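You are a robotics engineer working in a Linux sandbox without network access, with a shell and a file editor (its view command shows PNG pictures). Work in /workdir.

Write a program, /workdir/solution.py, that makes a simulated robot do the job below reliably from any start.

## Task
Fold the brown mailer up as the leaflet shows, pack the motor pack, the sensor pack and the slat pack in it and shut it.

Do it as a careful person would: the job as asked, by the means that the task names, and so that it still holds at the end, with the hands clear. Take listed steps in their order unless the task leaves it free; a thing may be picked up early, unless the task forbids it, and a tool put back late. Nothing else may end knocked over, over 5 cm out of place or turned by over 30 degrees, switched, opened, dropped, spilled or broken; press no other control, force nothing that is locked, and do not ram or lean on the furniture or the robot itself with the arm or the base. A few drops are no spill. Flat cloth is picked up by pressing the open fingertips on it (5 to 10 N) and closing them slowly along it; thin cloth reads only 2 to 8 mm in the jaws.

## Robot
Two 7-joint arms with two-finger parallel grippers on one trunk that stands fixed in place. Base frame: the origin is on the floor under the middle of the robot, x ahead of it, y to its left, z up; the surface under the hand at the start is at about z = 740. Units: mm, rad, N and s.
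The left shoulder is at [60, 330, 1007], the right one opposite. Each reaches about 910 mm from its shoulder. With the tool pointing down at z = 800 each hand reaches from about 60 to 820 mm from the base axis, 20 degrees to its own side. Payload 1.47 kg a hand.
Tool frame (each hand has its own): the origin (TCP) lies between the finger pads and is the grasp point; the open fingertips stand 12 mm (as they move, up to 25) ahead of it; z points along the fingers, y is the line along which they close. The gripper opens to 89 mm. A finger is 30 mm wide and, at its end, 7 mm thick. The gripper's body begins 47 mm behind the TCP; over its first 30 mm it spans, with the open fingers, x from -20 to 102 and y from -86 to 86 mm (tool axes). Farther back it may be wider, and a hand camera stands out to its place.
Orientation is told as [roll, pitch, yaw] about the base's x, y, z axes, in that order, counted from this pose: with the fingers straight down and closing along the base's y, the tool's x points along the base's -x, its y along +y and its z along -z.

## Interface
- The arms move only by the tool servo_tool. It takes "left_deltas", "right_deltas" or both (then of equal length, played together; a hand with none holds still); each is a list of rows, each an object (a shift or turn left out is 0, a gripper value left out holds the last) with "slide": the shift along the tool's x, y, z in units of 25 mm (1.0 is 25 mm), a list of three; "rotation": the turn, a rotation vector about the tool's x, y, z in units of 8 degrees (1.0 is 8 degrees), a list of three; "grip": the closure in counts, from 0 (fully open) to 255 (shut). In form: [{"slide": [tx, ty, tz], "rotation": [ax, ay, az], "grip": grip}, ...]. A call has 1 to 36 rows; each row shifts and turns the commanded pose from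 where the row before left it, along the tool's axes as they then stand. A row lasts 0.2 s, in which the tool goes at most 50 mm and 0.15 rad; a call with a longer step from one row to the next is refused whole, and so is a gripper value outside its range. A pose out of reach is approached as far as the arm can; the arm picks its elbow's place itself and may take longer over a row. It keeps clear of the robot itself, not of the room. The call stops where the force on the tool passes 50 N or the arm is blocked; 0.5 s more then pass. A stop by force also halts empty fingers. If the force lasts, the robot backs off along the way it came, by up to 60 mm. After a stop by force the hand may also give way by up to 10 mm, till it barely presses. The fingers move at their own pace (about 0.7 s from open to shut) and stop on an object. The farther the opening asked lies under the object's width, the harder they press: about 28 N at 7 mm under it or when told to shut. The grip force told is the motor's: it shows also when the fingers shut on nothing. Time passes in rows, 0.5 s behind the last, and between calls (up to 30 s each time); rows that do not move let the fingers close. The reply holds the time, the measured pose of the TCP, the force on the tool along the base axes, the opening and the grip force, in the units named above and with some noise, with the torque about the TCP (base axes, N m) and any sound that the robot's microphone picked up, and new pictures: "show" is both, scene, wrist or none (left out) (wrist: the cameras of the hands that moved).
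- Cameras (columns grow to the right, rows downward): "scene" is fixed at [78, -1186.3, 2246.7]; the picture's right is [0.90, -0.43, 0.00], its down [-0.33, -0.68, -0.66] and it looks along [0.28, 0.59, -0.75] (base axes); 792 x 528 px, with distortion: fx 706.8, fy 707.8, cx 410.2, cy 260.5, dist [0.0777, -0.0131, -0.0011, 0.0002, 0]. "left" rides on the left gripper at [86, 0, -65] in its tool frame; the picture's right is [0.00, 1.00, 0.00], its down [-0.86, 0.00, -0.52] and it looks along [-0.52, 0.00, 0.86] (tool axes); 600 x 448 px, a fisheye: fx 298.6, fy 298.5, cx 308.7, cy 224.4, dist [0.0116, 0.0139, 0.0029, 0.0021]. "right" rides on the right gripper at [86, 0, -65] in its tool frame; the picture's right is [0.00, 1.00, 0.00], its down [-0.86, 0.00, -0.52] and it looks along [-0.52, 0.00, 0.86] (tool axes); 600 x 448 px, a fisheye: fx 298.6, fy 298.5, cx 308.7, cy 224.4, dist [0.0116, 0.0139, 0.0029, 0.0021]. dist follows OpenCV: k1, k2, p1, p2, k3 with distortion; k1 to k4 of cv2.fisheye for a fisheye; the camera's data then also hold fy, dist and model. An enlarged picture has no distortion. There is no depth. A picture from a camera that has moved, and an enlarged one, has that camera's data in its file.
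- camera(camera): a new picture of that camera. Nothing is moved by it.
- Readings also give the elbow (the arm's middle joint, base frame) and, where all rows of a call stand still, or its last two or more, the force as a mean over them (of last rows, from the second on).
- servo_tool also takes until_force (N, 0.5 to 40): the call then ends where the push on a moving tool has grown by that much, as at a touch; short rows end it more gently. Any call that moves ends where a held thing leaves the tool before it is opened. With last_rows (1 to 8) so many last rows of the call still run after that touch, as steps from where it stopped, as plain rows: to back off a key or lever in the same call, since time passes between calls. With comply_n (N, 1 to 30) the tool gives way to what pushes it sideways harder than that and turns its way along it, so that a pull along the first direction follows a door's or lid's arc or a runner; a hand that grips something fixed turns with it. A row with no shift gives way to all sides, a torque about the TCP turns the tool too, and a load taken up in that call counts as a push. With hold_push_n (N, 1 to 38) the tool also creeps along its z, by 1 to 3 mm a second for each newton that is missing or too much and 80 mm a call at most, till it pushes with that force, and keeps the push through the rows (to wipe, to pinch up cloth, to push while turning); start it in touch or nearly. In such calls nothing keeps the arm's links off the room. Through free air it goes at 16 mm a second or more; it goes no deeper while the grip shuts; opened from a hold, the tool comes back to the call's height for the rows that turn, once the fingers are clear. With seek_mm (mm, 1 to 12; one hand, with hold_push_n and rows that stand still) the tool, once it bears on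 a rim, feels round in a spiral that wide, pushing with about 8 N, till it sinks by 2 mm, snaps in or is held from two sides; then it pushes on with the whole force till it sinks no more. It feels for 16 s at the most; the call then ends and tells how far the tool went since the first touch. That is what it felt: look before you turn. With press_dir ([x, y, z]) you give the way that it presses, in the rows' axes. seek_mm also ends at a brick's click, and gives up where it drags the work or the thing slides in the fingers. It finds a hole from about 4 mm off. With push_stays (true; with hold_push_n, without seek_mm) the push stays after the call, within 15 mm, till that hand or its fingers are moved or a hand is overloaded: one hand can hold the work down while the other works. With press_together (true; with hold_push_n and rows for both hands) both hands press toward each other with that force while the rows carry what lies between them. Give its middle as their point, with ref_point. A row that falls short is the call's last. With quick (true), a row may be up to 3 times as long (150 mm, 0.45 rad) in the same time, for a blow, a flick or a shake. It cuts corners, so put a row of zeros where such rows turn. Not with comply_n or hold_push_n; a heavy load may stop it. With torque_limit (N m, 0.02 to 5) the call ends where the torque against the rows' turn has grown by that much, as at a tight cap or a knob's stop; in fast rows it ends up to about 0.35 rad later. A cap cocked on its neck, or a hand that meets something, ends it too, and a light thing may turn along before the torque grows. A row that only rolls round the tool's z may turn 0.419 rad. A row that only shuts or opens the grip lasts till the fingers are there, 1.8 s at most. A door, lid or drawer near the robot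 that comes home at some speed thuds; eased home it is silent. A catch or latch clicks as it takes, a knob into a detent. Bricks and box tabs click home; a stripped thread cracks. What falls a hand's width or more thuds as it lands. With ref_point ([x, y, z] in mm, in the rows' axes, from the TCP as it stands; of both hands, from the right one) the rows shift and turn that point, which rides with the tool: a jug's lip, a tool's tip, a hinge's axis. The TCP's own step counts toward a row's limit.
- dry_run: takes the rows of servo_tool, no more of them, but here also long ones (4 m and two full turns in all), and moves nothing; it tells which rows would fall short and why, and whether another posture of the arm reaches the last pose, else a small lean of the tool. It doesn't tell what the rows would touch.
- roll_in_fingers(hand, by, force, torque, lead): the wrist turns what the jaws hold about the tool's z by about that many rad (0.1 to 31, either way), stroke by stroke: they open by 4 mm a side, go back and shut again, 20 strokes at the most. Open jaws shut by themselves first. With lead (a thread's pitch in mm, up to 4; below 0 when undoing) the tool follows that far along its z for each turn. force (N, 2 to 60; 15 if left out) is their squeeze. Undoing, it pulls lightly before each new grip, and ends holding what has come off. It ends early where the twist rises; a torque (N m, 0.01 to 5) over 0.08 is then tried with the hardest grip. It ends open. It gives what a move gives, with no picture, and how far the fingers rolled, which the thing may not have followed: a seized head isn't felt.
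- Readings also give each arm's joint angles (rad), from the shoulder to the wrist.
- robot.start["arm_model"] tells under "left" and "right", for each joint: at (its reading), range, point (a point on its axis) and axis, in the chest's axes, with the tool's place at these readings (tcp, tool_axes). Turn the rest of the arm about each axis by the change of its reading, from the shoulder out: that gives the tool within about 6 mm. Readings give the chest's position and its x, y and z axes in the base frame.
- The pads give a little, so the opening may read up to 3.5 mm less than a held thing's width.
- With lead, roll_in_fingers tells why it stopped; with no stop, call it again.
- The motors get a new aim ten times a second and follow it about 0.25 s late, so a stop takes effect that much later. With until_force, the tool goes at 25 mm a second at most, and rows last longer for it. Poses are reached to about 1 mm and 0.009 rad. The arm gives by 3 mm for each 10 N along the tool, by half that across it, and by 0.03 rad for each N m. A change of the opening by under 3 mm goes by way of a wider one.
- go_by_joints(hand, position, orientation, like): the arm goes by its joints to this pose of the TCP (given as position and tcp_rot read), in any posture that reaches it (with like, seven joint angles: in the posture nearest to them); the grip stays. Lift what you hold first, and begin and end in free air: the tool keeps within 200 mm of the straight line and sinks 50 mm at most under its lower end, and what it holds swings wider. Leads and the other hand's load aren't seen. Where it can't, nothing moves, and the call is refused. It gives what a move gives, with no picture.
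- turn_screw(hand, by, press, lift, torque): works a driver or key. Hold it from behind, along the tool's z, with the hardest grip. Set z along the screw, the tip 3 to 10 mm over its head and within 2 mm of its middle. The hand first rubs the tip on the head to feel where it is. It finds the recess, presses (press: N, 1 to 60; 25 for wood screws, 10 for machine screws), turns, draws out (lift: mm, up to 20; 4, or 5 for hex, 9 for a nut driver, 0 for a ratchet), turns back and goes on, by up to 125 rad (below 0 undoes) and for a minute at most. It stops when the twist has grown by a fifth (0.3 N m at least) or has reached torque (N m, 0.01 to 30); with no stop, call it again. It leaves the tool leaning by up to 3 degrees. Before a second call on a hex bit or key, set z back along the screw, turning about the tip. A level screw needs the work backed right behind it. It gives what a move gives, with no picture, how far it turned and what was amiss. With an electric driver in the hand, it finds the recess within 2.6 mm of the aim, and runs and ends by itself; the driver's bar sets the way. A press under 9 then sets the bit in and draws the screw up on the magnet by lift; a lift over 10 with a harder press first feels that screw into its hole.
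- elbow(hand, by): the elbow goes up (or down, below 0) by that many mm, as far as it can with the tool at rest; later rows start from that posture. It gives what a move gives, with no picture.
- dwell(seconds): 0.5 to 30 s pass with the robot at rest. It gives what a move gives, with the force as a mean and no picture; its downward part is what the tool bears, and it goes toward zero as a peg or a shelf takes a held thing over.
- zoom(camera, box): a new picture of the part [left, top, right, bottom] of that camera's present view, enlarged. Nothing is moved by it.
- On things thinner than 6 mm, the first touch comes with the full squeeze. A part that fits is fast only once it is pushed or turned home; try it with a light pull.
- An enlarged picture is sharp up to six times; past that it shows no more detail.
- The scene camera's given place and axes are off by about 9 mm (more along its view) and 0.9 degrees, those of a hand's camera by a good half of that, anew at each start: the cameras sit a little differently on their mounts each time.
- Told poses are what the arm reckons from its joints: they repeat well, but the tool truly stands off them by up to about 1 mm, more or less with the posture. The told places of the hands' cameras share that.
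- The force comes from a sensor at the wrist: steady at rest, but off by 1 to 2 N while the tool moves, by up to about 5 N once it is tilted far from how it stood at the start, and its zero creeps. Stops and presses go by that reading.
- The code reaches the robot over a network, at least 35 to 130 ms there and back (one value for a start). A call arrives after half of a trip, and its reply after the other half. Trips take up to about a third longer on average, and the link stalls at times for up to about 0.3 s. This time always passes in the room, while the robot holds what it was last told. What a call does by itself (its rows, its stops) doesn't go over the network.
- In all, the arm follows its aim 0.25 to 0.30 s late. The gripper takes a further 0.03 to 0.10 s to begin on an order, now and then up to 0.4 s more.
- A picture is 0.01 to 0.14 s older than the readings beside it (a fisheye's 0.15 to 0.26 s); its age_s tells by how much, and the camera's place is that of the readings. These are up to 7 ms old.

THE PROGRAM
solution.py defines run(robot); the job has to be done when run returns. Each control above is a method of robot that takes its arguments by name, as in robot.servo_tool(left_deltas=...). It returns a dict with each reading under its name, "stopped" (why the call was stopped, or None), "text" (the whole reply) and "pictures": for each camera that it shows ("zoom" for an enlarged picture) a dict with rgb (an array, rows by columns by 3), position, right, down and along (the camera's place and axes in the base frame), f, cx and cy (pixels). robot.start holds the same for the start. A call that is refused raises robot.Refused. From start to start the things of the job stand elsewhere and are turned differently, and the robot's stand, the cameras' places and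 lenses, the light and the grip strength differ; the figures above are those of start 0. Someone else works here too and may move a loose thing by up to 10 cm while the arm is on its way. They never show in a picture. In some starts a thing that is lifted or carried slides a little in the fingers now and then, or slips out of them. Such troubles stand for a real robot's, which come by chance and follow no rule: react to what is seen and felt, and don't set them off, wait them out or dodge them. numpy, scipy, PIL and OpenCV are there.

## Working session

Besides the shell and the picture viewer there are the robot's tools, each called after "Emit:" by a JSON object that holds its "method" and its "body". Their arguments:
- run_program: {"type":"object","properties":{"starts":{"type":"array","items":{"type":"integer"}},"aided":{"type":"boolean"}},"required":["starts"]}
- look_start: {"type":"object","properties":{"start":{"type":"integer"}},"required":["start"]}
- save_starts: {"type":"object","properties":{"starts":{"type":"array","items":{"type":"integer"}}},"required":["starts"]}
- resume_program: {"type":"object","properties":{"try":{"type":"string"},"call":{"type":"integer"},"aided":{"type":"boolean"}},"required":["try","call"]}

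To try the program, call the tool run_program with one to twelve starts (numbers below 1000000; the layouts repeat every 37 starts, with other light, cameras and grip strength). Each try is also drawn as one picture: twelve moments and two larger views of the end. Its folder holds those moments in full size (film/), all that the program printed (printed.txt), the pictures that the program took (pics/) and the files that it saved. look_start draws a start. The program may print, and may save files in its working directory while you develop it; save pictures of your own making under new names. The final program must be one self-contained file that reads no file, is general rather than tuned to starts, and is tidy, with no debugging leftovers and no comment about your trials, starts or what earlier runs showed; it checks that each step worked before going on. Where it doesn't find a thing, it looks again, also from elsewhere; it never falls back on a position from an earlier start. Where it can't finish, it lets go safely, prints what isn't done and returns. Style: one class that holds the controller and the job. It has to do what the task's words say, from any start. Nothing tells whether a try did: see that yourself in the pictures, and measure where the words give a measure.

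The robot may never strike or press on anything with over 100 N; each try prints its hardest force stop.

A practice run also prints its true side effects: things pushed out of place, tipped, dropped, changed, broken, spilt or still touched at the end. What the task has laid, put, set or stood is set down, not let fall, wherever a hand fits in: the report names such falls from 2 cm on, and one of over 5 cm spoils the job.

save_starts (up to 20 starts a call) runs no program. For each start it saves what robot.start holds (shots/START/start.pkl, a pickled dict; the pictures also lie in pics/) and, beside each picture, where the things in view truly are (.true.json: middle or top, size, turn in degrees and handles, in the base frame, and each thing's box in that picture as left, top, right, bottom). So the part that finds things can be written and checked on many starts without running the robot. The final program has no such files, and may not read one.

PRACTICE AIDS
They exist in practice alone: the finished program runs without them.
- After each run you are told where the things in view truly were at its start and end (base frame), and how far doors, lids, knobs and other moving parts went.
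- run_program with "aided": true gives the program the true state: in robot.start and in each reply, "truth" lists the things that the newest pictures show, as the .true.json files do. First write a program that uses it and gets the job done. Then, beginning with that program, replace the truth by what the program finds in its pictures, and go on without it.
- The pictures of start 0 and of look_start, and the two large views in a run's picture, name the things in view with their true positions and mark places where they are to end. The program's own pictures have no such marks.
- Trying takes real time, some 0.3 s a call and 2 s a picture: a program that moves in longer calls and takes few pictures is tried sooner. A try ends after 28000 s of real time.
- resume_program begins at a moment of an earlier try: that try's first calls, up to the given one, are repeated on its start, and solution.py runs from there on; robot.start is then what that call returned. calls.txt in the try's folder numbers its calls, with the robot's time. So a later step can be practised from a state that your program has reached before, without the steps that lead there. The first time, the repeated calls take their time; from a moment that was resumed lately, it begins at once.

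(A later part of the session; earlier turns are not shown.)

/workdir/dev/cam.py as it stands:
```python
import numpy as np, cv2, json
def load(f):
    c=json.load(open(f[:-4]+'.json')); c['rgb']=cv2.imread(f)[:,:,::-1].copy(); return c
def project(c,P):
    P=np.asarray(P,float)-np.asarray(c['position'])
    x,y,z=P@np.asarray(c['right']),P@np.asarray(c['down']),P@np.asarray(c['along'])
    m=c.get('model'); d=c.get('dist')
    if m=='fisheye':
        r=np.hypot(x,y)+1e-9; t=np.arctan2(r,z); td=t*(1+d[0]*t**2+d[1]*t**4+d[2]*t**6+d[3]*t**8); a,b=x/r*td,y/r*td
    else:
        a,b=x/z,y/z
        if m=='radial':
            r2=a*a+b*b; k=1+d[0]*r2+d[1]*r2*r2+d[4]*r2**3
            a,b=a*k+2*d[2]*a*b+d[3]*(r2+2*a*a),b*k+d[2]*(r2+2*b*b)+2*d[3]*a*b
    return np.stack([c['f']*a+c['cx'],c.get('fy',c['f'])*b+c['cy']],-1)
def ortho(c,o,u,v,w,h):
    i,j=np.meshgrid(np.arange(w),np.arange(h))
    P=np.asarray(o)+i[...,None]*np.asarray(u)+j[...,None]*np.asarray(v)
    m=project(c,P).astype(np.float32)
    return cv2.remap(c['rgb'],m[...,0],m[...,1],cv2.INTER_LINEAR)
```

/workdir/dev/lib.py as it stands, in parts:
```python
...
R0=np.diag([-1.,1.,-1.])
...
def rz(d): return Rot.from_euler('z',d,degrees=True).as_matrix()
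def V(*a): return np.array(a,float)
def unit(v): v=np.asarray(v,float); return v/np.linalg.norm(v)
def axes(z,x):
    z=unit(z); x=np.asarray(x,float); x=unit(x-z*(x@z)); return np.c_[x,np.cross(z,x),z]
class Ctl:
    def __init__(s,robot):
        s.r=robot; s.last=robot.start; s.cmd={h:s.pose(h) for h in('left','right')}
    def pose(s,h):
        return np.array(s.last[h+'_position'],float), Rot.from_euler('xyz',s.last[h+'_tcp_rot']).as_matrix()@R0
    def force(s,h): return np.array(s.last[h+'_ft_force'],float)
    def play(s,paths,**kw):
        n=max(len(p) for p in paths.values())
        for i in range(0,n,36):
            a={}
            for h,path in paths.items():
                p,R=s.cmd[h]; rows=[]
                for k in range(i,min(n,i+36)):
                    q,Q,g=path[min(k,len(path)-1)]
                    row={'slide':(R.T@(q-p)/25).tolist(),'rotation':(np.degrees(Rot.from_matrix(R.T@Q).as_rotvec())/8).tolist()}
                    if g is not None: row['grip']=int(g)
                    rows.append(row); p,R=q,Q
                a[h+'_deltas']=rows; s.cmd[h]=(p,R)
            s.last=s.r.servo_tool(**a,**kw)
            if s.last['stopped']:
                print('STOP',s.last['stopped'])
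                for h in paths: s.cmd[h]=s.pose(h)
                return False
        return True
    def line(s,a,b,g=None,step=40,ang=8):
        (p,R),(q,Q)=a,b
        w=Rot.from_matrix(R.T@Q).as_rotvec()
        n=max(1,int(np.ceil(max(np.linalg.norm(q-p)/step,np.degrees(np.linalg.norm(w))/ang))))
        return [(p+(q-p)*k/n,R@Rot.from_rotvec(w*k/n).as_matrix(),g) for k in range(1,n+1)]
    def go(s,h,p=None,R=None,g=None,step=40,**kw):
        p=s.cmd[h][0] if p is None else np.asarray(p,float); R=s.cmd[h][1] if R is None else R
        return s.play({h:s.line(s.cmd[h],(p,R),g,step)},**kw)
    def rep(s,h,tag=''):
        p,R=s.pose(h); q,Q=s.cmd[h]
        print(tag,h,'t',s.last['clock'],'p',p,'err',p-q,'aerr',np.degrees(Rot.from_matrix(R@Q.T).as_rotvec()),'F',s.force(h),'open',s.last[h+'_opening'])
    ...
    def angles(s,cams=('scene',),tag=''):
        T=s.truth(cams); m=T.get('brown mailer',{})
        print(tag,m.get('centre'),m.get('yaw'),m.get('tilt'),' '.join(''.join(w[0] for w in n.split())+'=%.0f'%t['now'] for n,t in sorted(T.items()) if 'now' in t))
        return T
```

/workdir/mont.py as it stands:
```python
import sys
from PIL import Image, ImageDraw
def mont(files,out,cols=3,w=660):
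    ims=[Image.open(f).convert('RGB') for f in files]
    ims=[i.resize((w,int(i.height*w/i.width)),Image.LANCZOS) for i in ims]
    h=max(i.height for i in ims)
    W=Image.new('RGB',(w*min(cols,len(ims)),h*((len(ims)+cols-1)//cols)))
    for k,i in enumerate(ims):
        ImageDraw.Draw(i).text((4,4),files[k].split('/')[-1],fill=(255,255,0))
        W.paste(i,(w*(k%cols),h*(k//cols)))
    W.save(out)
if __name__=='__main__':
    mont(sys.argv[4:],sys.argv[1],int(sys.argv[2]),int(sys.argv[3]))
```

View /workdir/pics/a.png

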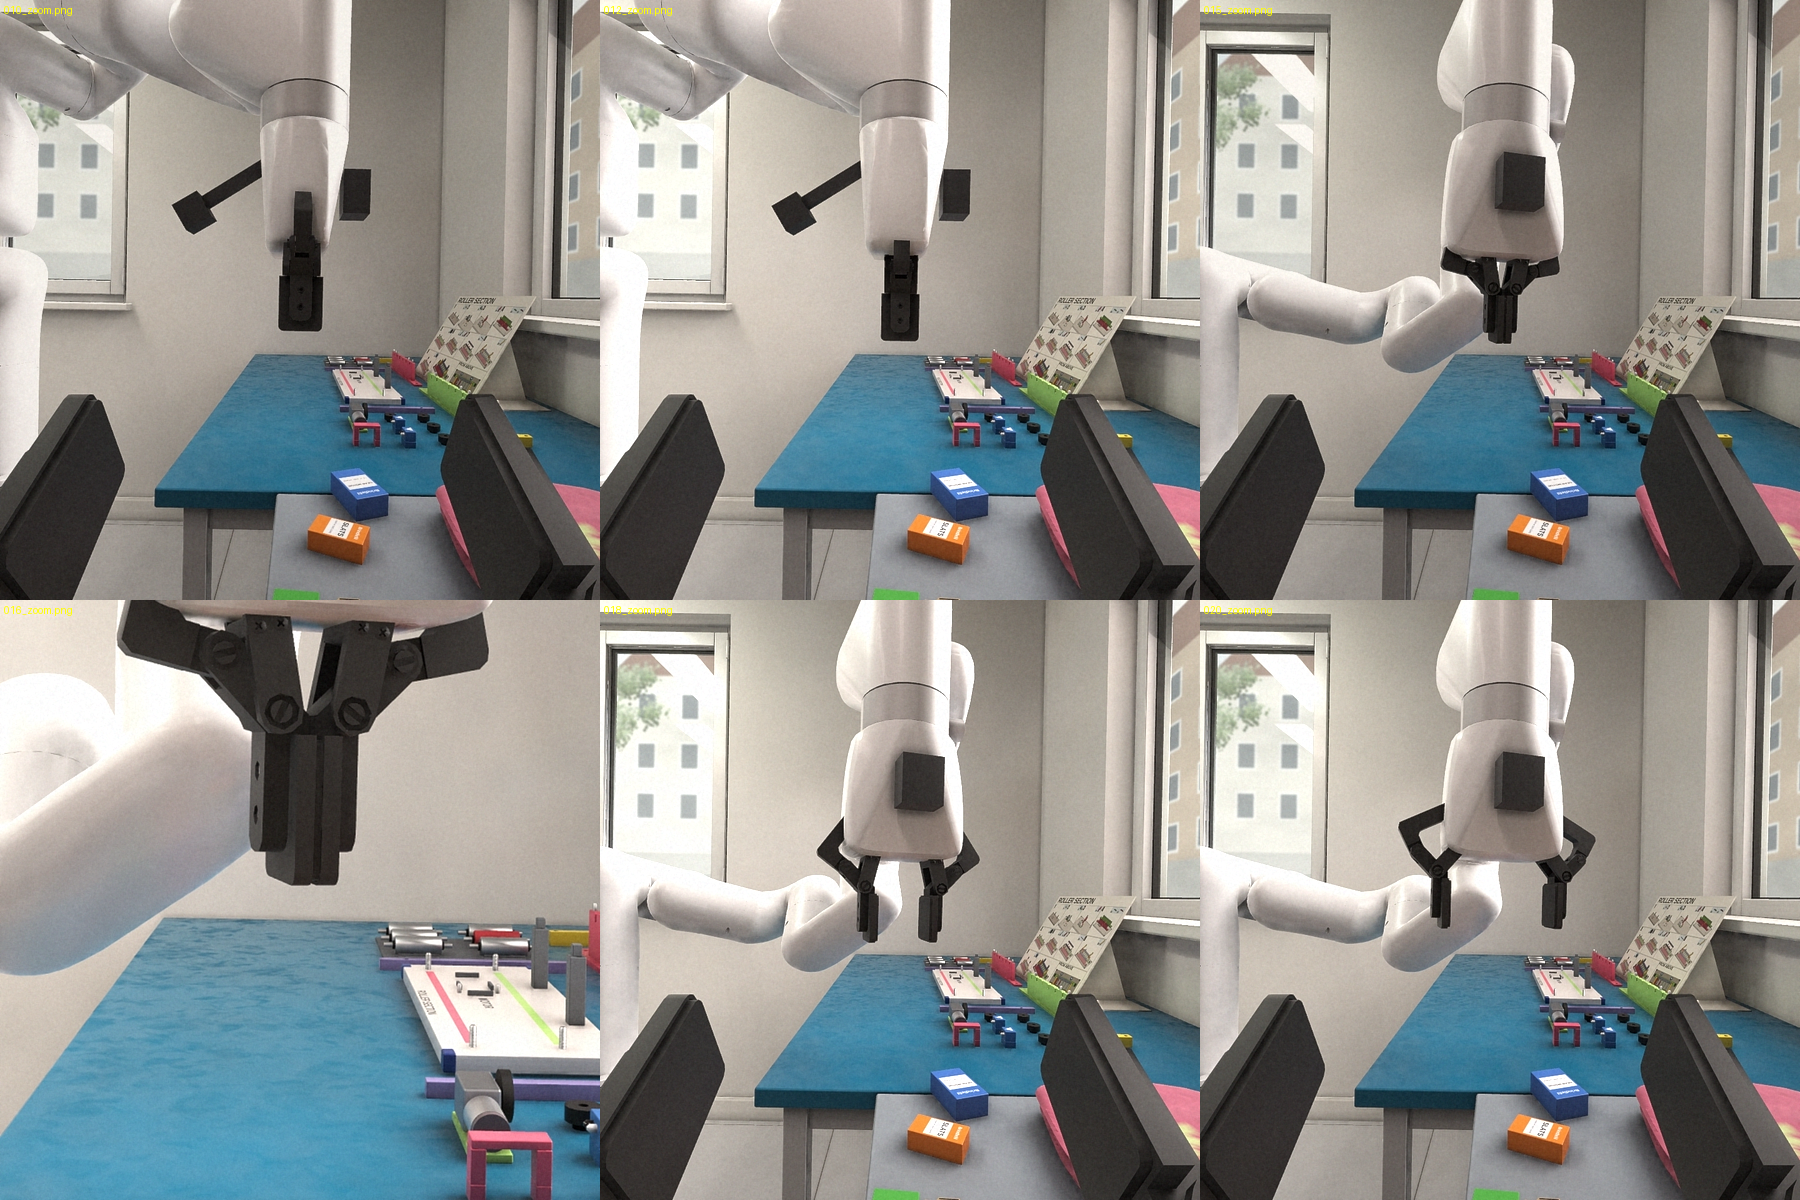

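View /workdir/pics/blank.png

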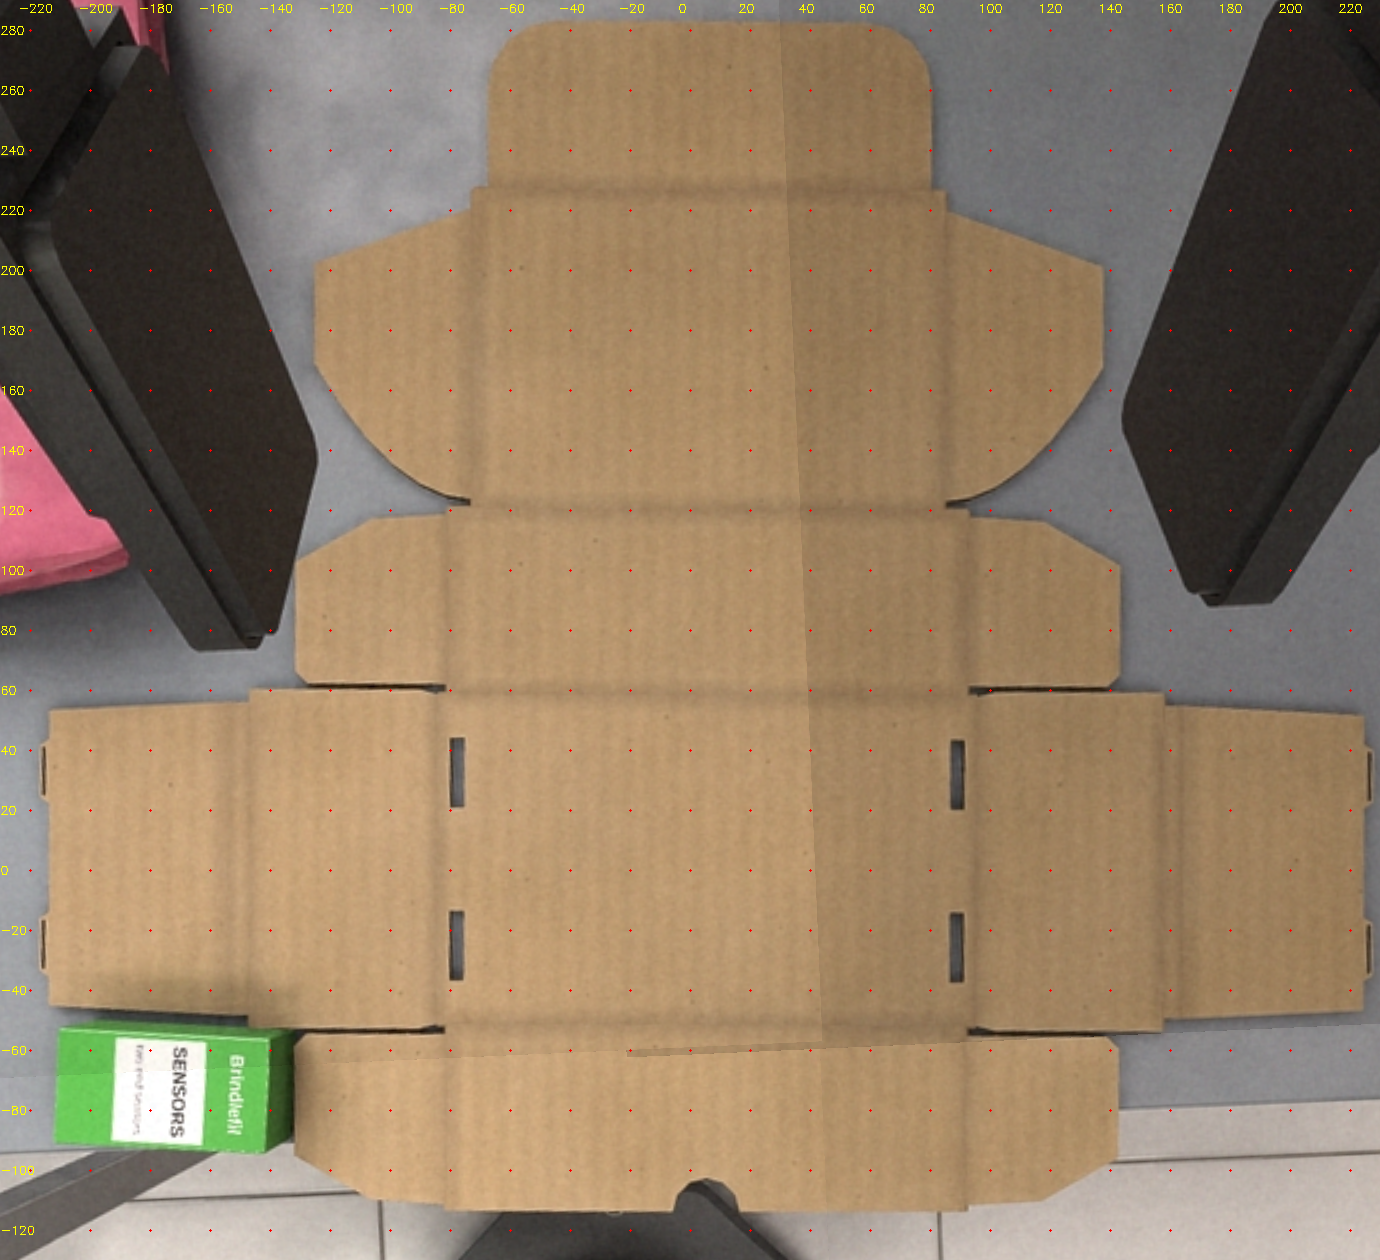

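```bash
cd /workdir && python3 - <<'E'
import sys,glob; sys.path.insert(0,'/workdir/dev')
from cam import *
from lib import *
s=3; outs=[]
def view(f,p,R,ax,lo,hi,off=0):
    u=R[:,ax]; z=R[:,2]
    o=ortho(load('/workdir/runs/004_start31/pics/'+f),p+lo*u-210*z+off,u/s,z/s,(hi-lo)*s,250*s)
    o=(255*(o/255.)**0.6).astype(np.uint8)
    for x in range(lo,hi,20):
        cv2.putText(o,str(x),((x-lo)*s-10,12),0,0.4,(0,0,255))
    for x in range(lo,hi,10):
        for y in range(-210,40,10): cv2.circle(o,((x-lo)*s,(y+210)*s),1,(255,0,0),-1)
    for y in range(-200,40,20): cv2.putText(o,str(y),(0,(y+210)*s+4),0,0.4,(0,0,255))
    outs.append(o)
view('012_zoom.png',V(480.3,119.5,979.4),R0,0,-80,120)
R=rz(-74.5)@R0
view('015_zoom.png',V(480.5,119.8,977.8),R,1,-80,80)
view('020_zoom.png',V(480.1,120.2,978.1),R,1,-100,100)
cv2.imwrite('/workdir/pics/a.png',np.hstack(outs)[:,:,::-1])
E
```

```text
(no output)
```

View /workdir/pics/a.png

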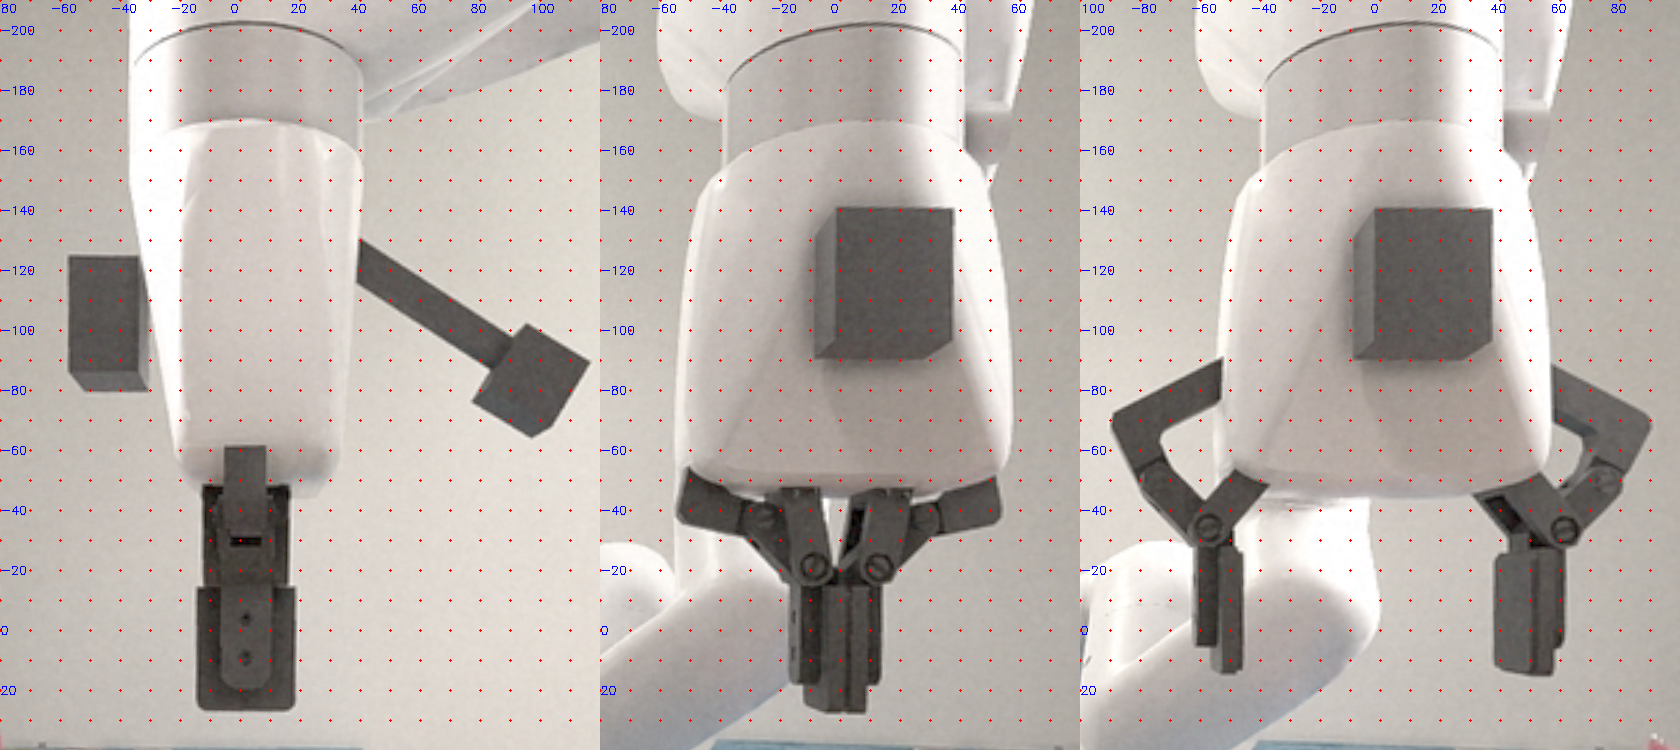

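```bash
cd /workdir && cat >> dev/lib.py <<'E'
    def frame(s,C,yaw): s.C=V(C[0],C[1],740); s.M=rz(yaw)
    def tip(s,t,z,x,ahead=25):
        R=s.M@axes(z,x); return s.C+s.M@np.asarray(t,float)-ahead*R[:,2],R
    def to(s,h,t,z,x,g=None,**kw): return s.go(h,*s.tip(t,z,x),g=g,**kw)
    def where(s,h):
        p,R=s.pose(h); return s.M.T@(p+25*R[:,2]-s.C)
    def say(s,h,tag=''):
        extra=[l for l in s.last['text'].split('\n') if not l.startswith(('clock','left_','right_','chest')) and 'joints allow' not in l]
        print(tag,h,'t',s.last['clock'],'tip',s.where(h),'err',s.M.T@(s.pose(h)[0]-s.cmd[h][0]),'F',s.M.T@s.force(h),'open',s.last[h+'_opening'],'j7 %.1f'%s.last[h+'_joint angles'][6],'elb %.0f'%s.last[h+'_elbow'][2],extra or '')
def sind(a): return np.sin(np.radians(a))
def cosd(a): return np.cos(np.radians(a))
E
cat > dev/e2.py <<'E'
def run(robot):
    c=Ctl(robot); c.frame((544,-111.6),-92.4)
    zl,xl=(sind(35),0,-cosd(35)),(0,1,0)
    c.to('left',(-55,10,150),zl,xl,255); c.say('left')
    c.to('left',(-55,10,15),zl,xl); c.say('left')
    c.to('left',(-55,10,-5),zl,xl,step=2,until_force=15); c.say('left')
    c.last=robot.dwell(seconds=1); c.say('left')
    D=(0,0,-1); xr=(0,-1,0)
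    c.to('right',(50,-140,150),D,(1,0,0),255); c.say('right')
    xr=(1,0,0)
    c.to('right',(50,-130,-2),D,xr); c.say('right')
    c.to('right',(50,-115,-2),D,xr,step=1,until_force=4); c.say('right'); c.say('left')
    t0=c.where('right')
    r=60.4
    for a0,a1 in((0,10),(10,30),(30,60)):
        c.play({'right':[(*c.tip(t0+V(0,r*(1-cosd(a))+0.6,r*sind(a)),D,xr),None) for a in np.arange(a0,a1+.1,2)]}); c.say('right'); c.angles(('scene',),a1)
    zr=(0,sind(35),-cosd(35))
    for a in (90,110,130,150):
        zr=(0,sind(a-105),-cosd(a-105)) if a<105 else D
        zr=D
        c.to('right',(50,-110,25),zr,xr,step=10)
        c.play({'right':[(*c.tip(V(50,-54-45*cosd(b)-1.4*sind(b)-7,1.4+45*sind(b)-1.4*cosd(b)),(0,sind(25),-cosd(25)),xr),None) for b in ()]+c.line(c.cmd['right'],c.tip((50,-100,25),(0,sind(30),-cosd(30)),xr))})
        c.play({'right':[(*c.tip(V(50,-54-45*cosd(b)-1.4*sind(b)-6,1.4+45*sind(b)-1.4*cosd(b)-3.5*(b<120)+3.5*(b>120)),(0,sind(30),-cosd(30)),xr),None) for b in np.arange(40,a+.1,5)]})
        c.last=robot.dwell(seconds=1); c.say('right'); c.angles(('scene',),f'held {a}')
        c.play({'right':[(*c.tip(V(50,-54-45*cosd(b)-1.4*sind(b)-6,1.4+45*sind(b)-1.4*cosd(b)),(0,sind(30),-cosd(30)),xr),None) for b in np.arange(a,60,-10)]})
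        c.to('right',(50,-150,40),(0,sind(30),-cosd(30)),xr,step=10); c.angles(('right',),'free')
        c.last=robot.dwell(seconds=20); c.say('right'); c.angles(('right',),'later')
E
cat dev/lib.py dev/e2.py > solution.py
```

```text
(no output)
```

Emit:
{"method": "run_program", "body": {"starts": [31], "aided": true}}

```text
start 31: the program crashed; ended at 18 s after 8 calls; force stops 0; side effects: mailer is still touched; picture: runs/005_start31/film.png
truly, at the start (base frame, mm): brown mailer middle [544.0, -112.0, 741.0], turned -92.0 degrees; motor pack middle [556.0, 264.0, 753.0], turned -161.0 degrees; brown mailer inside top [548.0, -112.0, 743.0], turned -92.0 degrees; sensor pack middle [478.0, 60.0, 750.0], turned 175.0 degrees; slat pack middle [524.0, 177.0, 750.0], turned -113.0 degrees; brown mailer right front ear middle [456.0, -217.0, 741.0], turned to -0.0 degrees (shut 90.0, open 0.0); brown mailer front wall middle [460.0, -108.0, 741.0], turned to -0.0 degrees (shut 90.0, open 0.0); brown mailer right outer wall middle [539.0, -230.0, 741.0], turned to -0.0 degrees (shut 90.0, open 0.0); brown mailer right wall top middle [537.0, -264.0, 741.0], turned to 0.0 degrees (shut 90.0, open 0.0); brown mailer right inner wall middle [536.0, -297.0, 741.0], turned to 0.0 degrees (shut 90.0, open 0.0); brown mailer left front ear middle [465.0, 1.0, 741.0], turned to -0.0 degrees (shut 90.0, open 0.0); brown mailer right back ear middle [622.0, -224.0, 741.0], turned to 0.0 degrees (shut 90.0, open 0.0); brown mailer back wall middle [628.0, -115.0, 741.0], turned to -0.0 degrees (shut 90.0, open 0.0); brown mailer left outer wall middle [549.0, 7.0, 741.0], turned to -0.0 degrees (shut 90.0, open 0.0); brown mailer left wall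 top middle [550.0, 41.0, 741.0], turned to 0.0 degrees (shut 90.0, open 0.0); brown mailer left inner wall middle [552.0, 74.0, 741.0], turned to 0.0 degrees (shut 90.0, open 0.0)
truly, at the end (base frame, mm): brown mailer middle [545.0, -112.0, 741.0], turned -93.0 degrees; motor pack middle [556.0, 264.0, 753.0], turned -161.0 degrees; brown mailer inside top [549.0, -113.0, 743.0], turned -93.0 degrees; sensor pack middle [478.0, 60.0, 750.0], turned 175.0 degrees; slat pack middle [524.0, 177.0, 750.0], turned -113.0 degrees; brown mailer left outer wall middle [550.0, 6.0, 741.0], turned to 0.0 degrees (shut 90.0, open 0.0); brown mailer left back ear middle [633.0, -8.0, 741.0], turned to 0.0 degrees (shut 90.0, open 0.0); brown mailer left wall top middle [552.0, 40.0, 742.0], turned to -0.0 degrees (shut 90.0, open 0.0); brown mailer back wall middle [629.0, -116.0, 741.0], turned to 0.0 degrees (shut 90.0, open 0.0); brown mailer left front ear middle [467.0, 0.0, 741.0], turned to 0.0 degrees (shut 90.0, open 0.0); brown mailer front wall middle [461.0, -109.0, 741.0], turned to 0.0 degrees (shut 90.0, open 0.0); brown mailer left inner wall middle [553.0, 73.0, 742.0], turned to -0.0 degrees (shut 90.0, open 0.0); brown mailer left lid wing middle [717.0, -21.0, 741.0], turned to 0.0 degrees (shut 90.0, open 0.0); brown mailer lid middle [712.0, -120.0, 742.0], turned to -0.0 degrees (shut 90.0, open 0.0); brown mailer right outer wall middle [540.0, -231.0, 742.0], turned to 0.0 degrees (shut 90.0, open 0.0); brown mailer right front ear middle [457.0, -217.0, 742.0], turned to -0.0 degrees (shut 90.0, open 0.0)
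truly, parts that move: brown mailer right front ear turns from 90 (shut) to 0 (open) degrees: -0 at the start, -0 to -0 on the way, -0 at the end; brown mailer front wall turns from 90 (shut) to 0 (open) degrees: -0 at the start, -0 to -0 on the way, 0 at the end; brown mailer right outer wall turns from 90 (shut) to 0 (open) degrees: -0 at the start, -0 to -0 on the way, 0 at the end; brown mailer right wall top turns from 90 (shut) to 0 (open) degrees: 0 at the start, 0 to 0 on the way, 0 at the end; brown mailer right inner wall turns from 90 (shut) to 0 (open) degrees: 0 at the start, 0 to 0 on the way, 0 at the end; brown mailer left front ear turns from 90 (shut) to 0 (open) degrees: -0 at the start, -0 to -0 on the way, 0 at the end; brown mailer right back ear turns from 90 (shut) to 0 (open) degrees: 0 at the start, 0 to 0 on the way, 0 at the end; brown mailer back wall turns from 90 (shut) to 0 (open) degrees: -0 at the start, -0 to -0 on the way, 0 at the end
 left t 5.2 tip [-55.2  11.  149.3] err [-0.2  0.9 -0.7] F [-0.6 -0.3 -0.3] open 0.0 j7 -0.2 elb 1247 
 left t 6.8 tip [-54.9  10.   14.8] err [ 0.1  0.  -0.2] F [-0.3 -0.4 -0.2] open 0.0 j7 -0.4 elb 1197 
 left t 9.5 tip [-54.4  11.6   3.1] err [0.5 1.5 8. ] F [-3.  -4.2 11.9] open 0.0 j7 -0.5 elb 1191 
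 left t 11.1 tip [-54.3  11.7   3.1] err [0.6 1.6 8. ] F [-3.1 -4.2 11.5] open 0.0 j7 -0.5 elb 1190 
 right t 14.8 tip [  49.7 -140.5  157.2] err [-0.4 -0.4  7.2] F [ 0.   0.  -0.1] open 0.0 j7 -3.1 elb 912 ['right hand out of reach, approached as far as the arm can: row 11 (row 11: joint 2, 7 at its end (1 is at the shoulder); short by 7.0 mm and 0.07 rad)']
 right t 15.6 tip [  49.3 -141.6  148.8] err [ -0.7 -11.6 150.8] F [-0.1 -0.2  0.1] open 0.0 j7 -3.1 elb 910 ['right hand out of reach, approached as far as the arm can: row 1 (row 1: joint 2, 7 at its end (1 is at the shoulder); short by 30.0 mm and 0.0 rad)']
 right t 17.7 tip [  49.5 -138.4  149.3] err [ -0.8 -23.4 151.3] F [0.1 0.  0. ] open 0.0 j7 -3.1 elb 913 ['right hand out of reach, approached as far as the arm can: row 7 (row 7: joint 2, 7 at its end (1 is at the shoulder); short by 3.0 mm and 0.0 rad)']
 left t 17.7 tip [-54.1  11.9   3.2] err [0.8 1.8 8.1] F [-2.5 -3.5 11.4] open 0.0 j7 -0.5 elb 1190 ['right hand out of reach, approached as far as the arm can: row 7 (row 7: joint 2, 7 at its end (1 is at the shoulder); short by 3.0 mm and 0.0 rad)']
Traceback (most recent call last):
  File "solution.py", line 83, in run
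    c.play({'right':[(*c.tip(t0+V(0,r*(1-cosd(a))+0.6,r*sind(a)),D,xr),None) for a in np.arange(a0,a1+.1,2)]}); c.say('right'); c.angles(('scene',),a1)
    ~~~~~~^^^^^^^^^^^^^^^^^^^^^^^^^^^^^^^^^^^^^^^^^^^^^^^^^^^^^^^^^^^^^^^^^^^^^^^^^^^^^^^^^^^^^^^^^^^^^^^^^^^^
  File "solution.py", line 30, in play
    s.last=s.r.servo_tool(**a,**kw)
           ~~~~~~~~~~~~~~^^^^^^^^^^
Refused: row 1 steps farther than a row can; nothing moved
```

```bash
cd /workdir && python3 - <<'E'
s=open('dev/lib.py').read()
s=s.replace('''class Ctl:
    def __init__(s,robot):
''','''def rod(a,t):
    K=np.array([[0,-a[2],a[1]],[a[2],0,-a[0]],[-a[1],a[0],0]]); return np.eye(3)+np.sin(t)*K+(1-np.cos(t))*K@K
def logR(R): return cv2.Rodrigues(R)[0].ravel()
class Arm:
    def __init__(s,start,h):
        m=start['arm_model'][h]; o=np.array(start['chest position'],float)
        s.at=np.array(m['at']); s.lim=np.array(m['range']); s.pt=np.array(m['point'])+o; s.ax=np.array([unit(a) for a in m['axis']])
        s.p=np.array(m['tcp'])+o; s.R=np.array(m['tool_axes']).T
    def fk(s,q):
        R=np.eye(3); t=np.zeros(3); P=[];A=[]
        for i in range(7):
            P.append(R@s.pt[i]+t); A.append(R@s.ax[i])
            Q=rod(s.ax[i],q[i]-s.at[i]); t=t+R@(s.pt[i]-Q@s.pt[i]); R=R@Q
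        return R@s.p+t,R@s.R,np.array(P),np.array(A)
    def ik(s,p,R,q=None,n=60):
        q=s.at.copy() if q is None else np.array(q,float)
        p0,Q,P,A=s.fk(q); x=Q.T@rod(unit(np.cross(R[:,2],Q[:,2])+1e-9),np.arccos(np.clip(R[:,2]@Q[:,2],-1,1)))@R[:,0]
        q[6]+=np.arctan2(x[1],x[0])*np.sign(A[6]@Q[:,2])
        for k in range(n):
            p0,Q,P,A=s.fk(q); e=np.r_[(p-p0)/300,logR(R@Q.T)]
            J=np.r_[np.cross(A,p0-P).T/300,A.T]
            Ji=J.T@np.linalg.inv(J@J.T+1e-3*np.eye(6))
            z=np.zeros(7); z[2]=-0.3*q[2]*(k<n-8)
            d=Ji@e+z-Ji@J@z; d*=min(1,0.3/(np.abs(d).max()+1e-9)); q+=d
            q[:6]=np.clip(q[:6],s.lim[:6,0],s.lim[:6,1]); q[3]=max(q[3],0.5)
        q[6]=(q[6]+np.pi)%(2*np.pi)-np.pi
        return q,np.linalg.norm(e)*300
class Ctl:
    def __init__(s,robot):
        s.arm={h:Arm(robot.start if 'arm_model' in robot.start else ARM,h) for h in('left','right')}
''')
s=s.replace('''            if s.last['stopped']:
                print('STOP',s.last['stopped'])
''','''            if s.last['stopped'] or 'out of reach' in s.last['text']:
                print('STOP',s.last['stopped'],[l for l in s.last['text'].split('\\n') if 'out of reach' in l])
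''')
s=s.replace('''    def rep(s,h''','''    def fly(s,h,p,R,g=None):
        a=s.arm[h]; q0=np.array(s.last[h+'_joint angles']); q1,e=a.ik(p,R)
        if e>2 or abs(q1[6])>2.95: print('IK',h,q1,e)
        p0,Q=s.cmd[h]
        sw=np.cross(Q[:,2],R[:,2]); an=np.arctan2(np.linalg.norm(sw),Q[:,2]@R[:,2]); sw=unit(sw+1e-12)
        x=(rod(sw,an)@Q).T@R[:,0]; tw=np.arctan2(x[1],x[0])
        want=(q1[6]-q0[6])*np.sign(a.ax[6]@a.R[:,2]); tw+=2*np.pi*np.round((want-tw)/2/np.pi)
        n=int(np.ceil(max(np.linalg.norm(p-p0)/45,np.hypot(an,tw)/0.145,1)))
        return s.play({h:[(p0+(p-p0)*k/n,rod(sw,an*k/n)@Q@rod((0,0,1),tw*k/n),g) for k in range(1,n+1)]})
    def rep(s,h''')
import pickle
d=pickle.load(open('shots/31/start.pkl','rb'))
s=s.replace('def rod(','ARM='+repr({k:d[k] for k in('arm_model','chest position')})+'\ndef rod(',1)
open('dev/lib.py','w').write(s)
e=open('dev/e2.py').read()
e=e.replace("c.to('left',(-55,10,150),zl,xl,255)","c.fly('left',*c.tip((-55,10,150),zl,xl),255)").replace("c.to('right',(50,-140,150),D,(1,0,0),255)","c.fly('right',*c.tip((50,-140,150),D,(1,0,0)),255)")
e=e.replace("    D=(0,0,-1)","    for k in range(3): c.go('left'); c.say('left')\n    D=(0,0,-1)")
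open('dev/e2.py','w').write(e)
E
cat dev/lib.py dev/e2.py > solution.py; python3 - <<'E'
import sys; sys.path.insert(0,'/workdir/dev')
from lib import *
import time
for h in('left','right'):
    a=Arm(ARM,h); t=time.time()
    for y in (0,90,180,-90): print(h,y,a.ik(V(480,-150,780),rz(y)@R0),time.time()-t)
E
```

```text
left 0 (array([ 0.9,  0.8, -0. ,  1.4,  0. ,  0.9, -2.3]), np.float64(4.2537719614005497e-13)) 0.009899139404296875
left 90 (array([ 0.9,  0.8, -0. ,  1.4,  0. ,  0.9, -0.7]), np.float64(3.410605131648481e-13)) 0.019086122512817383
left 180 (array([ 0.9,  0.8, -0. ,  1.4,  0. ,  0.9,  0.9]), np.float64(3.2155493553843715e-13)) 0.02817821502685547
left -90 (array([ 0.9,  0.8, -0. ,  1.4,  0. ,  0.9,  2.4]), np.float64(1.1368683772161603e-13)) 0.037100791931152344
right 0 (array([ 0.4,  0.3, -0. ,  2.3,  0. ,  0.6, -2.7]), np.float64(3.595093471822542e-13)) 0.008989810943603516
right 90 (array([ 0.4,  0.3, -0. ,  2.3,  0. ,  0.6,  2. ]), np.float64(5.796914039811765e-13)) 0.01794743537902832
right 180 (array([ 0.4,  0.3, -0. ,  2.3,  0. ,  0.6,  0.4]), np.float64(5.115907697472721e-13)) 0.026955604553222656
right -90 (array([ 0.4,  0.3, -0. ,  2.3,  0. ,  0.6, -1.2]), np.float64(2.3437142008433856e-13)) 0.036156654357910156
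```

Emit:
{"method": "run_program", "body": {"starts": [31], "aided": true}}

```text
start 31: the program ran to its end; ended at 171 s after 56 calls; force stops 0; side effects: mailer is still touched; picture: runs/006_start31/film.png
truly, at the start (base frame, mm): brown mailer middle [544.0, -112.0, 741.0], turned -92.0 degrees; motor pack middle [556.0, 264.0, 753.0], turned -161.0 degrees; brown mailer inside top [548.0, -112.0, 743.0], turned -92.0 degrees; sensor pack middle [478.0, 60.0, 750.0], turned 175.0 degrees; slat pack middle [524.0, 177.0, 750.0], turned -113.0 degrees; brown mailer right front ear middle [456.0, -217.0, 741.0], turned to -0.0 degrees (shut 90.0, open 0.0); brown mailer front wall middle [460.0, -108.0, 741.0], turned to -0.0 degrees (shut 90.0, open 0.0); brown mailer right outer wall middle [539.0, -230.0, 741.0], turned to -0.0 degrees (shut 90.0, open 0.0); brown mailer right wall top middle [537.0, -264.0, 741.0], turned to 0.0 degrees (shut 90.0, open 0.0); brown mailer right inner wall middle [536.0, -297.0, 741.0], turned to 0.0 degrees (shut 90.0, open 0.0); brown mailer left front ear middle [465.0, 1.0, 741.0], turned to -0.0 degrees (shut 90.0, open 0.0); brown mailer right back ear middle [622.0, -224.0, 741.0], turned to 0.0 degrees (shut 90.0, open 0.0); brown mailer back wall middle [628.0, -115.0, 741.0], turned to -0.0 degrees (shut 90.0, open 0.0); brown mailer left outer wall middle [549.0, 7.0, 741.0], turned to -0.0 degrees (shut 90.0, open 0.0); brown mailer left wall top middle [550.0, 41.0, 741.0], turned to 0.0 degrees (shut 90.0, open 0.0); brown mailer left inner wall middle [552.0, 74.0, 741.0], turned to 0.0 degrees (shut 90.0, open 0.0)
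truly, at the end (base frame, mm): brown mailer middle [547.0, -112.0, 741.0], turned -91.0 degrees; motor pack middle [556.0, 264.0, 753.0], turned -161.0 degrees; brown mailer inside top [551.0, -112.0, 743.0], turned -91.0 degrees; sensor pack middle [478.0, 60.0, 750.0], turned 175.0 degrees; slat pack middle [524.0, 177.0, 750.0], turned -113.0 degrees; brown mailer left outer wall middle [550.0, 7.0, 741.0], turned to 0.0 degrees (shut 90.0, open 0.0); brown mailer left wall top middle [551.0, 41.0, 741.0], turned to -0.0 degrees (shut 90.0, open 0.0); brown mailer left back ear middle [633.0, -5.0, 742.0], turned to 0.0 degrees (shut 90.0, open 0.0); brown mailer left front ear middle [466.0, -1.0, 742.0], turned to 0.0 degrees (shut 90.0, open 0.0); brown mailer back wall middle [632.0, -114.0, 741.0], turned to 0.0 degrees (shut 90.0, open 0.0); brown mailer front wall middle [463.0, -110.0, 742.0], turned to 0.5 degrees (shut 90.0, open 0.0); brown mailer left inner wall middle [551.0, 74.0, 741.0], turned to 0.0 degrees (shut 90.0, open 0.0); brown mailer right front ear middle [462.0, -219.0, 742.0], turned to -0.0 degrees (shut 90.0, open 0.0); brown mailer left lid wing middle [717.0, -16.0, 741.0], turned to 0.0 degrees (shut 90.0, open 0.0); brown mailer lid middle [715.0, -116.0, 742.0], turned to -0.0 degrees (shut 90.0, open 0.0); brown mailer right outer wall middle [544.0, -231.0, 742.0], turned to 0.0 degrees (shut 90.0, open 0.0)
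truly, parts that move: brown mailer right front ear turns from 90 (shut) to 0 (open) degrees: -0 at the start, -0 to -0 on the way, -0 at the end; brown mailer front wall turns from 90 (shut) to 0 (open) degrees: -0 at the start, -0 to 0.6 on the way, 0.5 at the end; brown mailer right outer wall turns from 90 (shut) to 0 (open) degrees: -0 at the start, -0 to -0 on the way, 0 at the end; brown mailer right wall top turns from 90 (shut) to 0 (open) degrees: 0 at the start, 0 to 0 on the way, -0 at the end; brown mailer right inner wall turns from 90 (shut) to 0 (open) degrees: 0 at the start, 0 to 0 on the way, 0 at the end; brown mailer left front ear turns from 90 (shut) to 0 (open) degrees: -0 at the start, -0 to -0 on the way, 0 at the end; brown mailer right back ear turns from 90 (shut) to 0 (open) degrees: 0 at the start, 0 to 0 on the way, 0 at the end; brown mailer back wall turns from 90 (shut) to 0 (open) degrees: -0 at the start, -0 to -0 on the way, 0 at the end
ht t 30.8 tip [  48.4 -108.6   31.5] err [-0.3 -1.1  2.1] F [ 0.2 -0.1  0. ] open 0.0 j7 2.0 elb 1291 
30 [547.0, -112.0, 741.0] -91.0 0 bw=-0 fw=1 lbe=0 lfe=0 liw=-0 llw=0 low=0 lwt=-0 rfe=0 row=0 rwt=-0
 right t 34.7 tip [ 48.2 -87.2  53.1] err [-0.5 -1.7  1.6] F [0. 0. 0.] open 0.0 j7 2.0 elb 1292 
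60 [547.0, -112.0, 741.0] -91.0 0 bw=0 fw=1 lbe=0 lfe=0 liw=-0 llw=0 low=0 lwt=-0 rfe=0 row=0 rwt=-0
 right t 42.9 tip [ 49.5 -62.8  45. ] err [-0.4 -1.4  2.1] F [-0.1 -0.1  0.3] open 0.0 j7 2.1 elb 1278 
held 90 [547.0, -112.0, 741.0] -91.0 0 bw=0 fw=1 lbe=0 lfe=0 liw=-0 llw=0 low=0 lwt=-0 rfe=0 row=0 rwt=-0
free [547.0, -112.0, 741.0] -91.0 0 bw=0 fw=1 lbe=0 lfe=0 liw=-0 llw=0 low=0 lwt=-0 l=-0 rfe=0 row=0
 right t 67.2 tip [  49.1 -150.7   41.8] err [-0.8 -0.7  1.8] F [-0.1 -0.2  0.3] open 0.0 j7 2.1 elb 1281 
later [547.0, -112.0, 741.0] -91.0 0 bw=0 fw=1 lbe=0 lfe=0 liw=-0 llw=0 low=0 lwt=-0 l=-0 rfe=0 row=-0
 right t 75.9 tip [ 49.1 -46.5  42.7] err [-0.9 -0.7  2. ] F [-0.2 -0.4  0.3] open 0.0 j7 2.0 elb 1274 
held 110 [547.0, -112.0, 741.0] -91.0 0 bw=0 fw=1 lbe=0 lfe=0 liw=-0 llw=0 low=0 lwt=-0 rfe=0 row=-0 rwt=-0
free [547.0, -112.0, 741.0] -91.0 0 bw=0 fw=1 lbe=0 lfe=0 liw=-0 llw=0 low=0 lwt=-0 l=-0 rfe=0 row=0
 right t 100.6 tip [  49.5 -149.7   41.7] err [-0.5  0.2  1.6] F [ 0.1 -0.4  0.6] open 0.0 j7 2.0 elb 1279 
later [547.0, -112.0, 741.0] -91.0 0 bw=0 fw=1 lbe=0 lfe=0 liw=-0 llw=0 low=0 lwt=-0 l=-0 rfe=-0 row=0
 right t 110.2 tip [ 49.4 -32.5  42.2] err [-0.6 -0.3  1.9] F [ 0.  -0.4  0.3] open 0.0 j7 1.9 elb 1271 
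held 130 [547.0, -112.0, 741.0] -91.0 0 bw=0 fw=1 lbe=0 lfe=0 liw=-0 low=0 lwt=-0 rbe=0 rfe=-0 row=0 rwt=-0
free [547.0, -112.0, 741.0] -91.0 0 bw=0 fw=1 lbe=0 lfe=0 liw=-0 llw=0 low=0 lwt=-0 l=-0 rfe=-0 row=0
 right t 135.3 tip [  49.3 -149.4   41.9] err [-0.7  0.6  1.9] F [ 0.  -0.3  0.5] open 0.0 j7 1.9 elb 1279 
later [547.0, -112.0, 741.0] -91.0 0 bw=0 fw=0 lbe=0 lfe=0 liw=-0 llw=0 low=0 lwt=-0 l=-0 rfe=-0 row=0
 right t 145.8 tip [ 49.4 -21.4  31.1] err [-0.5  0.4  2.5] F [-0.1 -0.4  0.6] open 0.0 j7 1.9 elb 1265 
held 150 [547.0, -112.0, 741.0] -91.0 0 bw=0 fw=0 lbe=0 lfe=0 liw=-0 low=0 lwt=-0 rbe=0 rfe=-0 row=0 rwt=-0
free [547.0, -112.0, 741.0] -91.0 0 bw=0 fw=0 lbe=0 lfe=0 liw=-0 llw=0 low=0 lwt=-0 l=-0 rfe=-0 row=0
 right t 171.2 tip [  49.2 -149.2   42.1] err [-0.7  0.8  2.1] F [-0.1 -0.3  0.5] open 0.0 j7 1.9 elb 1279 
later [547.0, -112.0, 741.0] -91.0 0 bw=0 fw=0 lbe=0 lfe=0 liw=0 llw=0 low=0 lwt=-0 l=-0 rfe=-0 row=0
```

```bash
cd /workdir && head -16 runs/006_start31/printed.txt; python3 mont.py pics/a.png 2 700 runs/006_start31/film/0[12]*
```

```text
 left t 5.2 tip [-54.5  10.3 149.6] err [ 0.5  0.3 -0.4] F [-0.2 -0.6 -0.5] open 0.0 j7 -0.2 elb 1251 
 left t 6.7 tip [-55.   10.2  14.7] err [ 0.   0.3 -0.3] F [-0.5 -0.5 -0.1] open 0.0 j7 -0.4 elb 1202 
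STOP stopped in row 10 (left hand): the force on the tool changed by as much as was asked; the commanded pose now lies on the row's line, as far along as the tool got []
 left t 9.3 tip [-54.4  10.5   4.2] err [0. 0. 0.] F [-0.3  0.2  1.5] open 0.0 j7 -0.4 elb 1197 ["stopped in row 10 (left hand): the force on the tool changed by as much as was asked; the commanded pose now lies on the row's line, as far along as the tool got"]
 left t 10.9 tip [-54.4  10.4   4.2] err [ 0.  -0.1  0. ] F [-0.2  0.4  1.7] open 0.0 j7 -0.4 elb 1197 
 left t 11.8 tip [-54.4  10.4   4.2] err [ 0.  -0.1  0. ] F [-0.1  0.1  1.9] open 0.0 j7 -0.4 elb 1197 
 left t 12.6 tip [-54.4  10.4   4.2] err [ 0.  -0.1  0. ] F [-0.4  0.2  1.6] open 0.0 j7 -0.4 elb 1197 
 left t 13.4 tip [-54.4  10.4   4.2] err [ 0.  -0.1  0. ] F [-0.2 -0.   1.9] open 0.0 j7 -0.4 elb 1197 
 right t 20.7 tip [  49.8 -140.8  150.9] err [-0.2 -0.7  0.9] F [ 0.  -0.1  0.1] open 0.0 j7 2.1 elb 1304 
 right t 22.1 tip [  49.2 -130.7   -0.5] err [-0.8 -0.7  1.5] F [ 0.3  0.1 -0.4] open 0.0 j7 2.0 elb 1287 
 right t 26.0 tip [  48.8 -116.3   -0.8] err [-1.2 -1.3  1.2] F [ 1.  -1.6  0.2] open 0.0 j7 2.0 elb 1284 
 left t 26.0 tip [-54.8  10.2   4.1] err [-0.4 -0.3 -0.1] F [-0.   0.6  2.1] open 0.0 j7 -0.4 elb 1198 
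 right t 27.8 tip [  48.1 -115.3   11.6] err [-0.6 -0.6  1.9] F [ 0.2 -0.2  0.1] open 0.0 j7 2.0 elb 1288 
10 [547.0, -112.0, 741.0] -91.0 0 bw=-0 fw=1 lbe=0 lfe=0 liw=-0 llw=0 low=0 lwt=-0 rfe=0 row=0 rwt=-0
 right t 30.8 tip [  48.4 -108.6   31.5] err [-0.3 -1.1  2.1] F [ 0.2 -0.1  0. ] open 0.0 j7 2.0 elb 1291 
30 [547.0, -112.0, 741.0] -91.0 0 bw=-0 fw=1 lbe=0 lfe=0 liw=-0 llw=0 low=0 lwt=-0 rfe=0 row=0 rwt=-0
```

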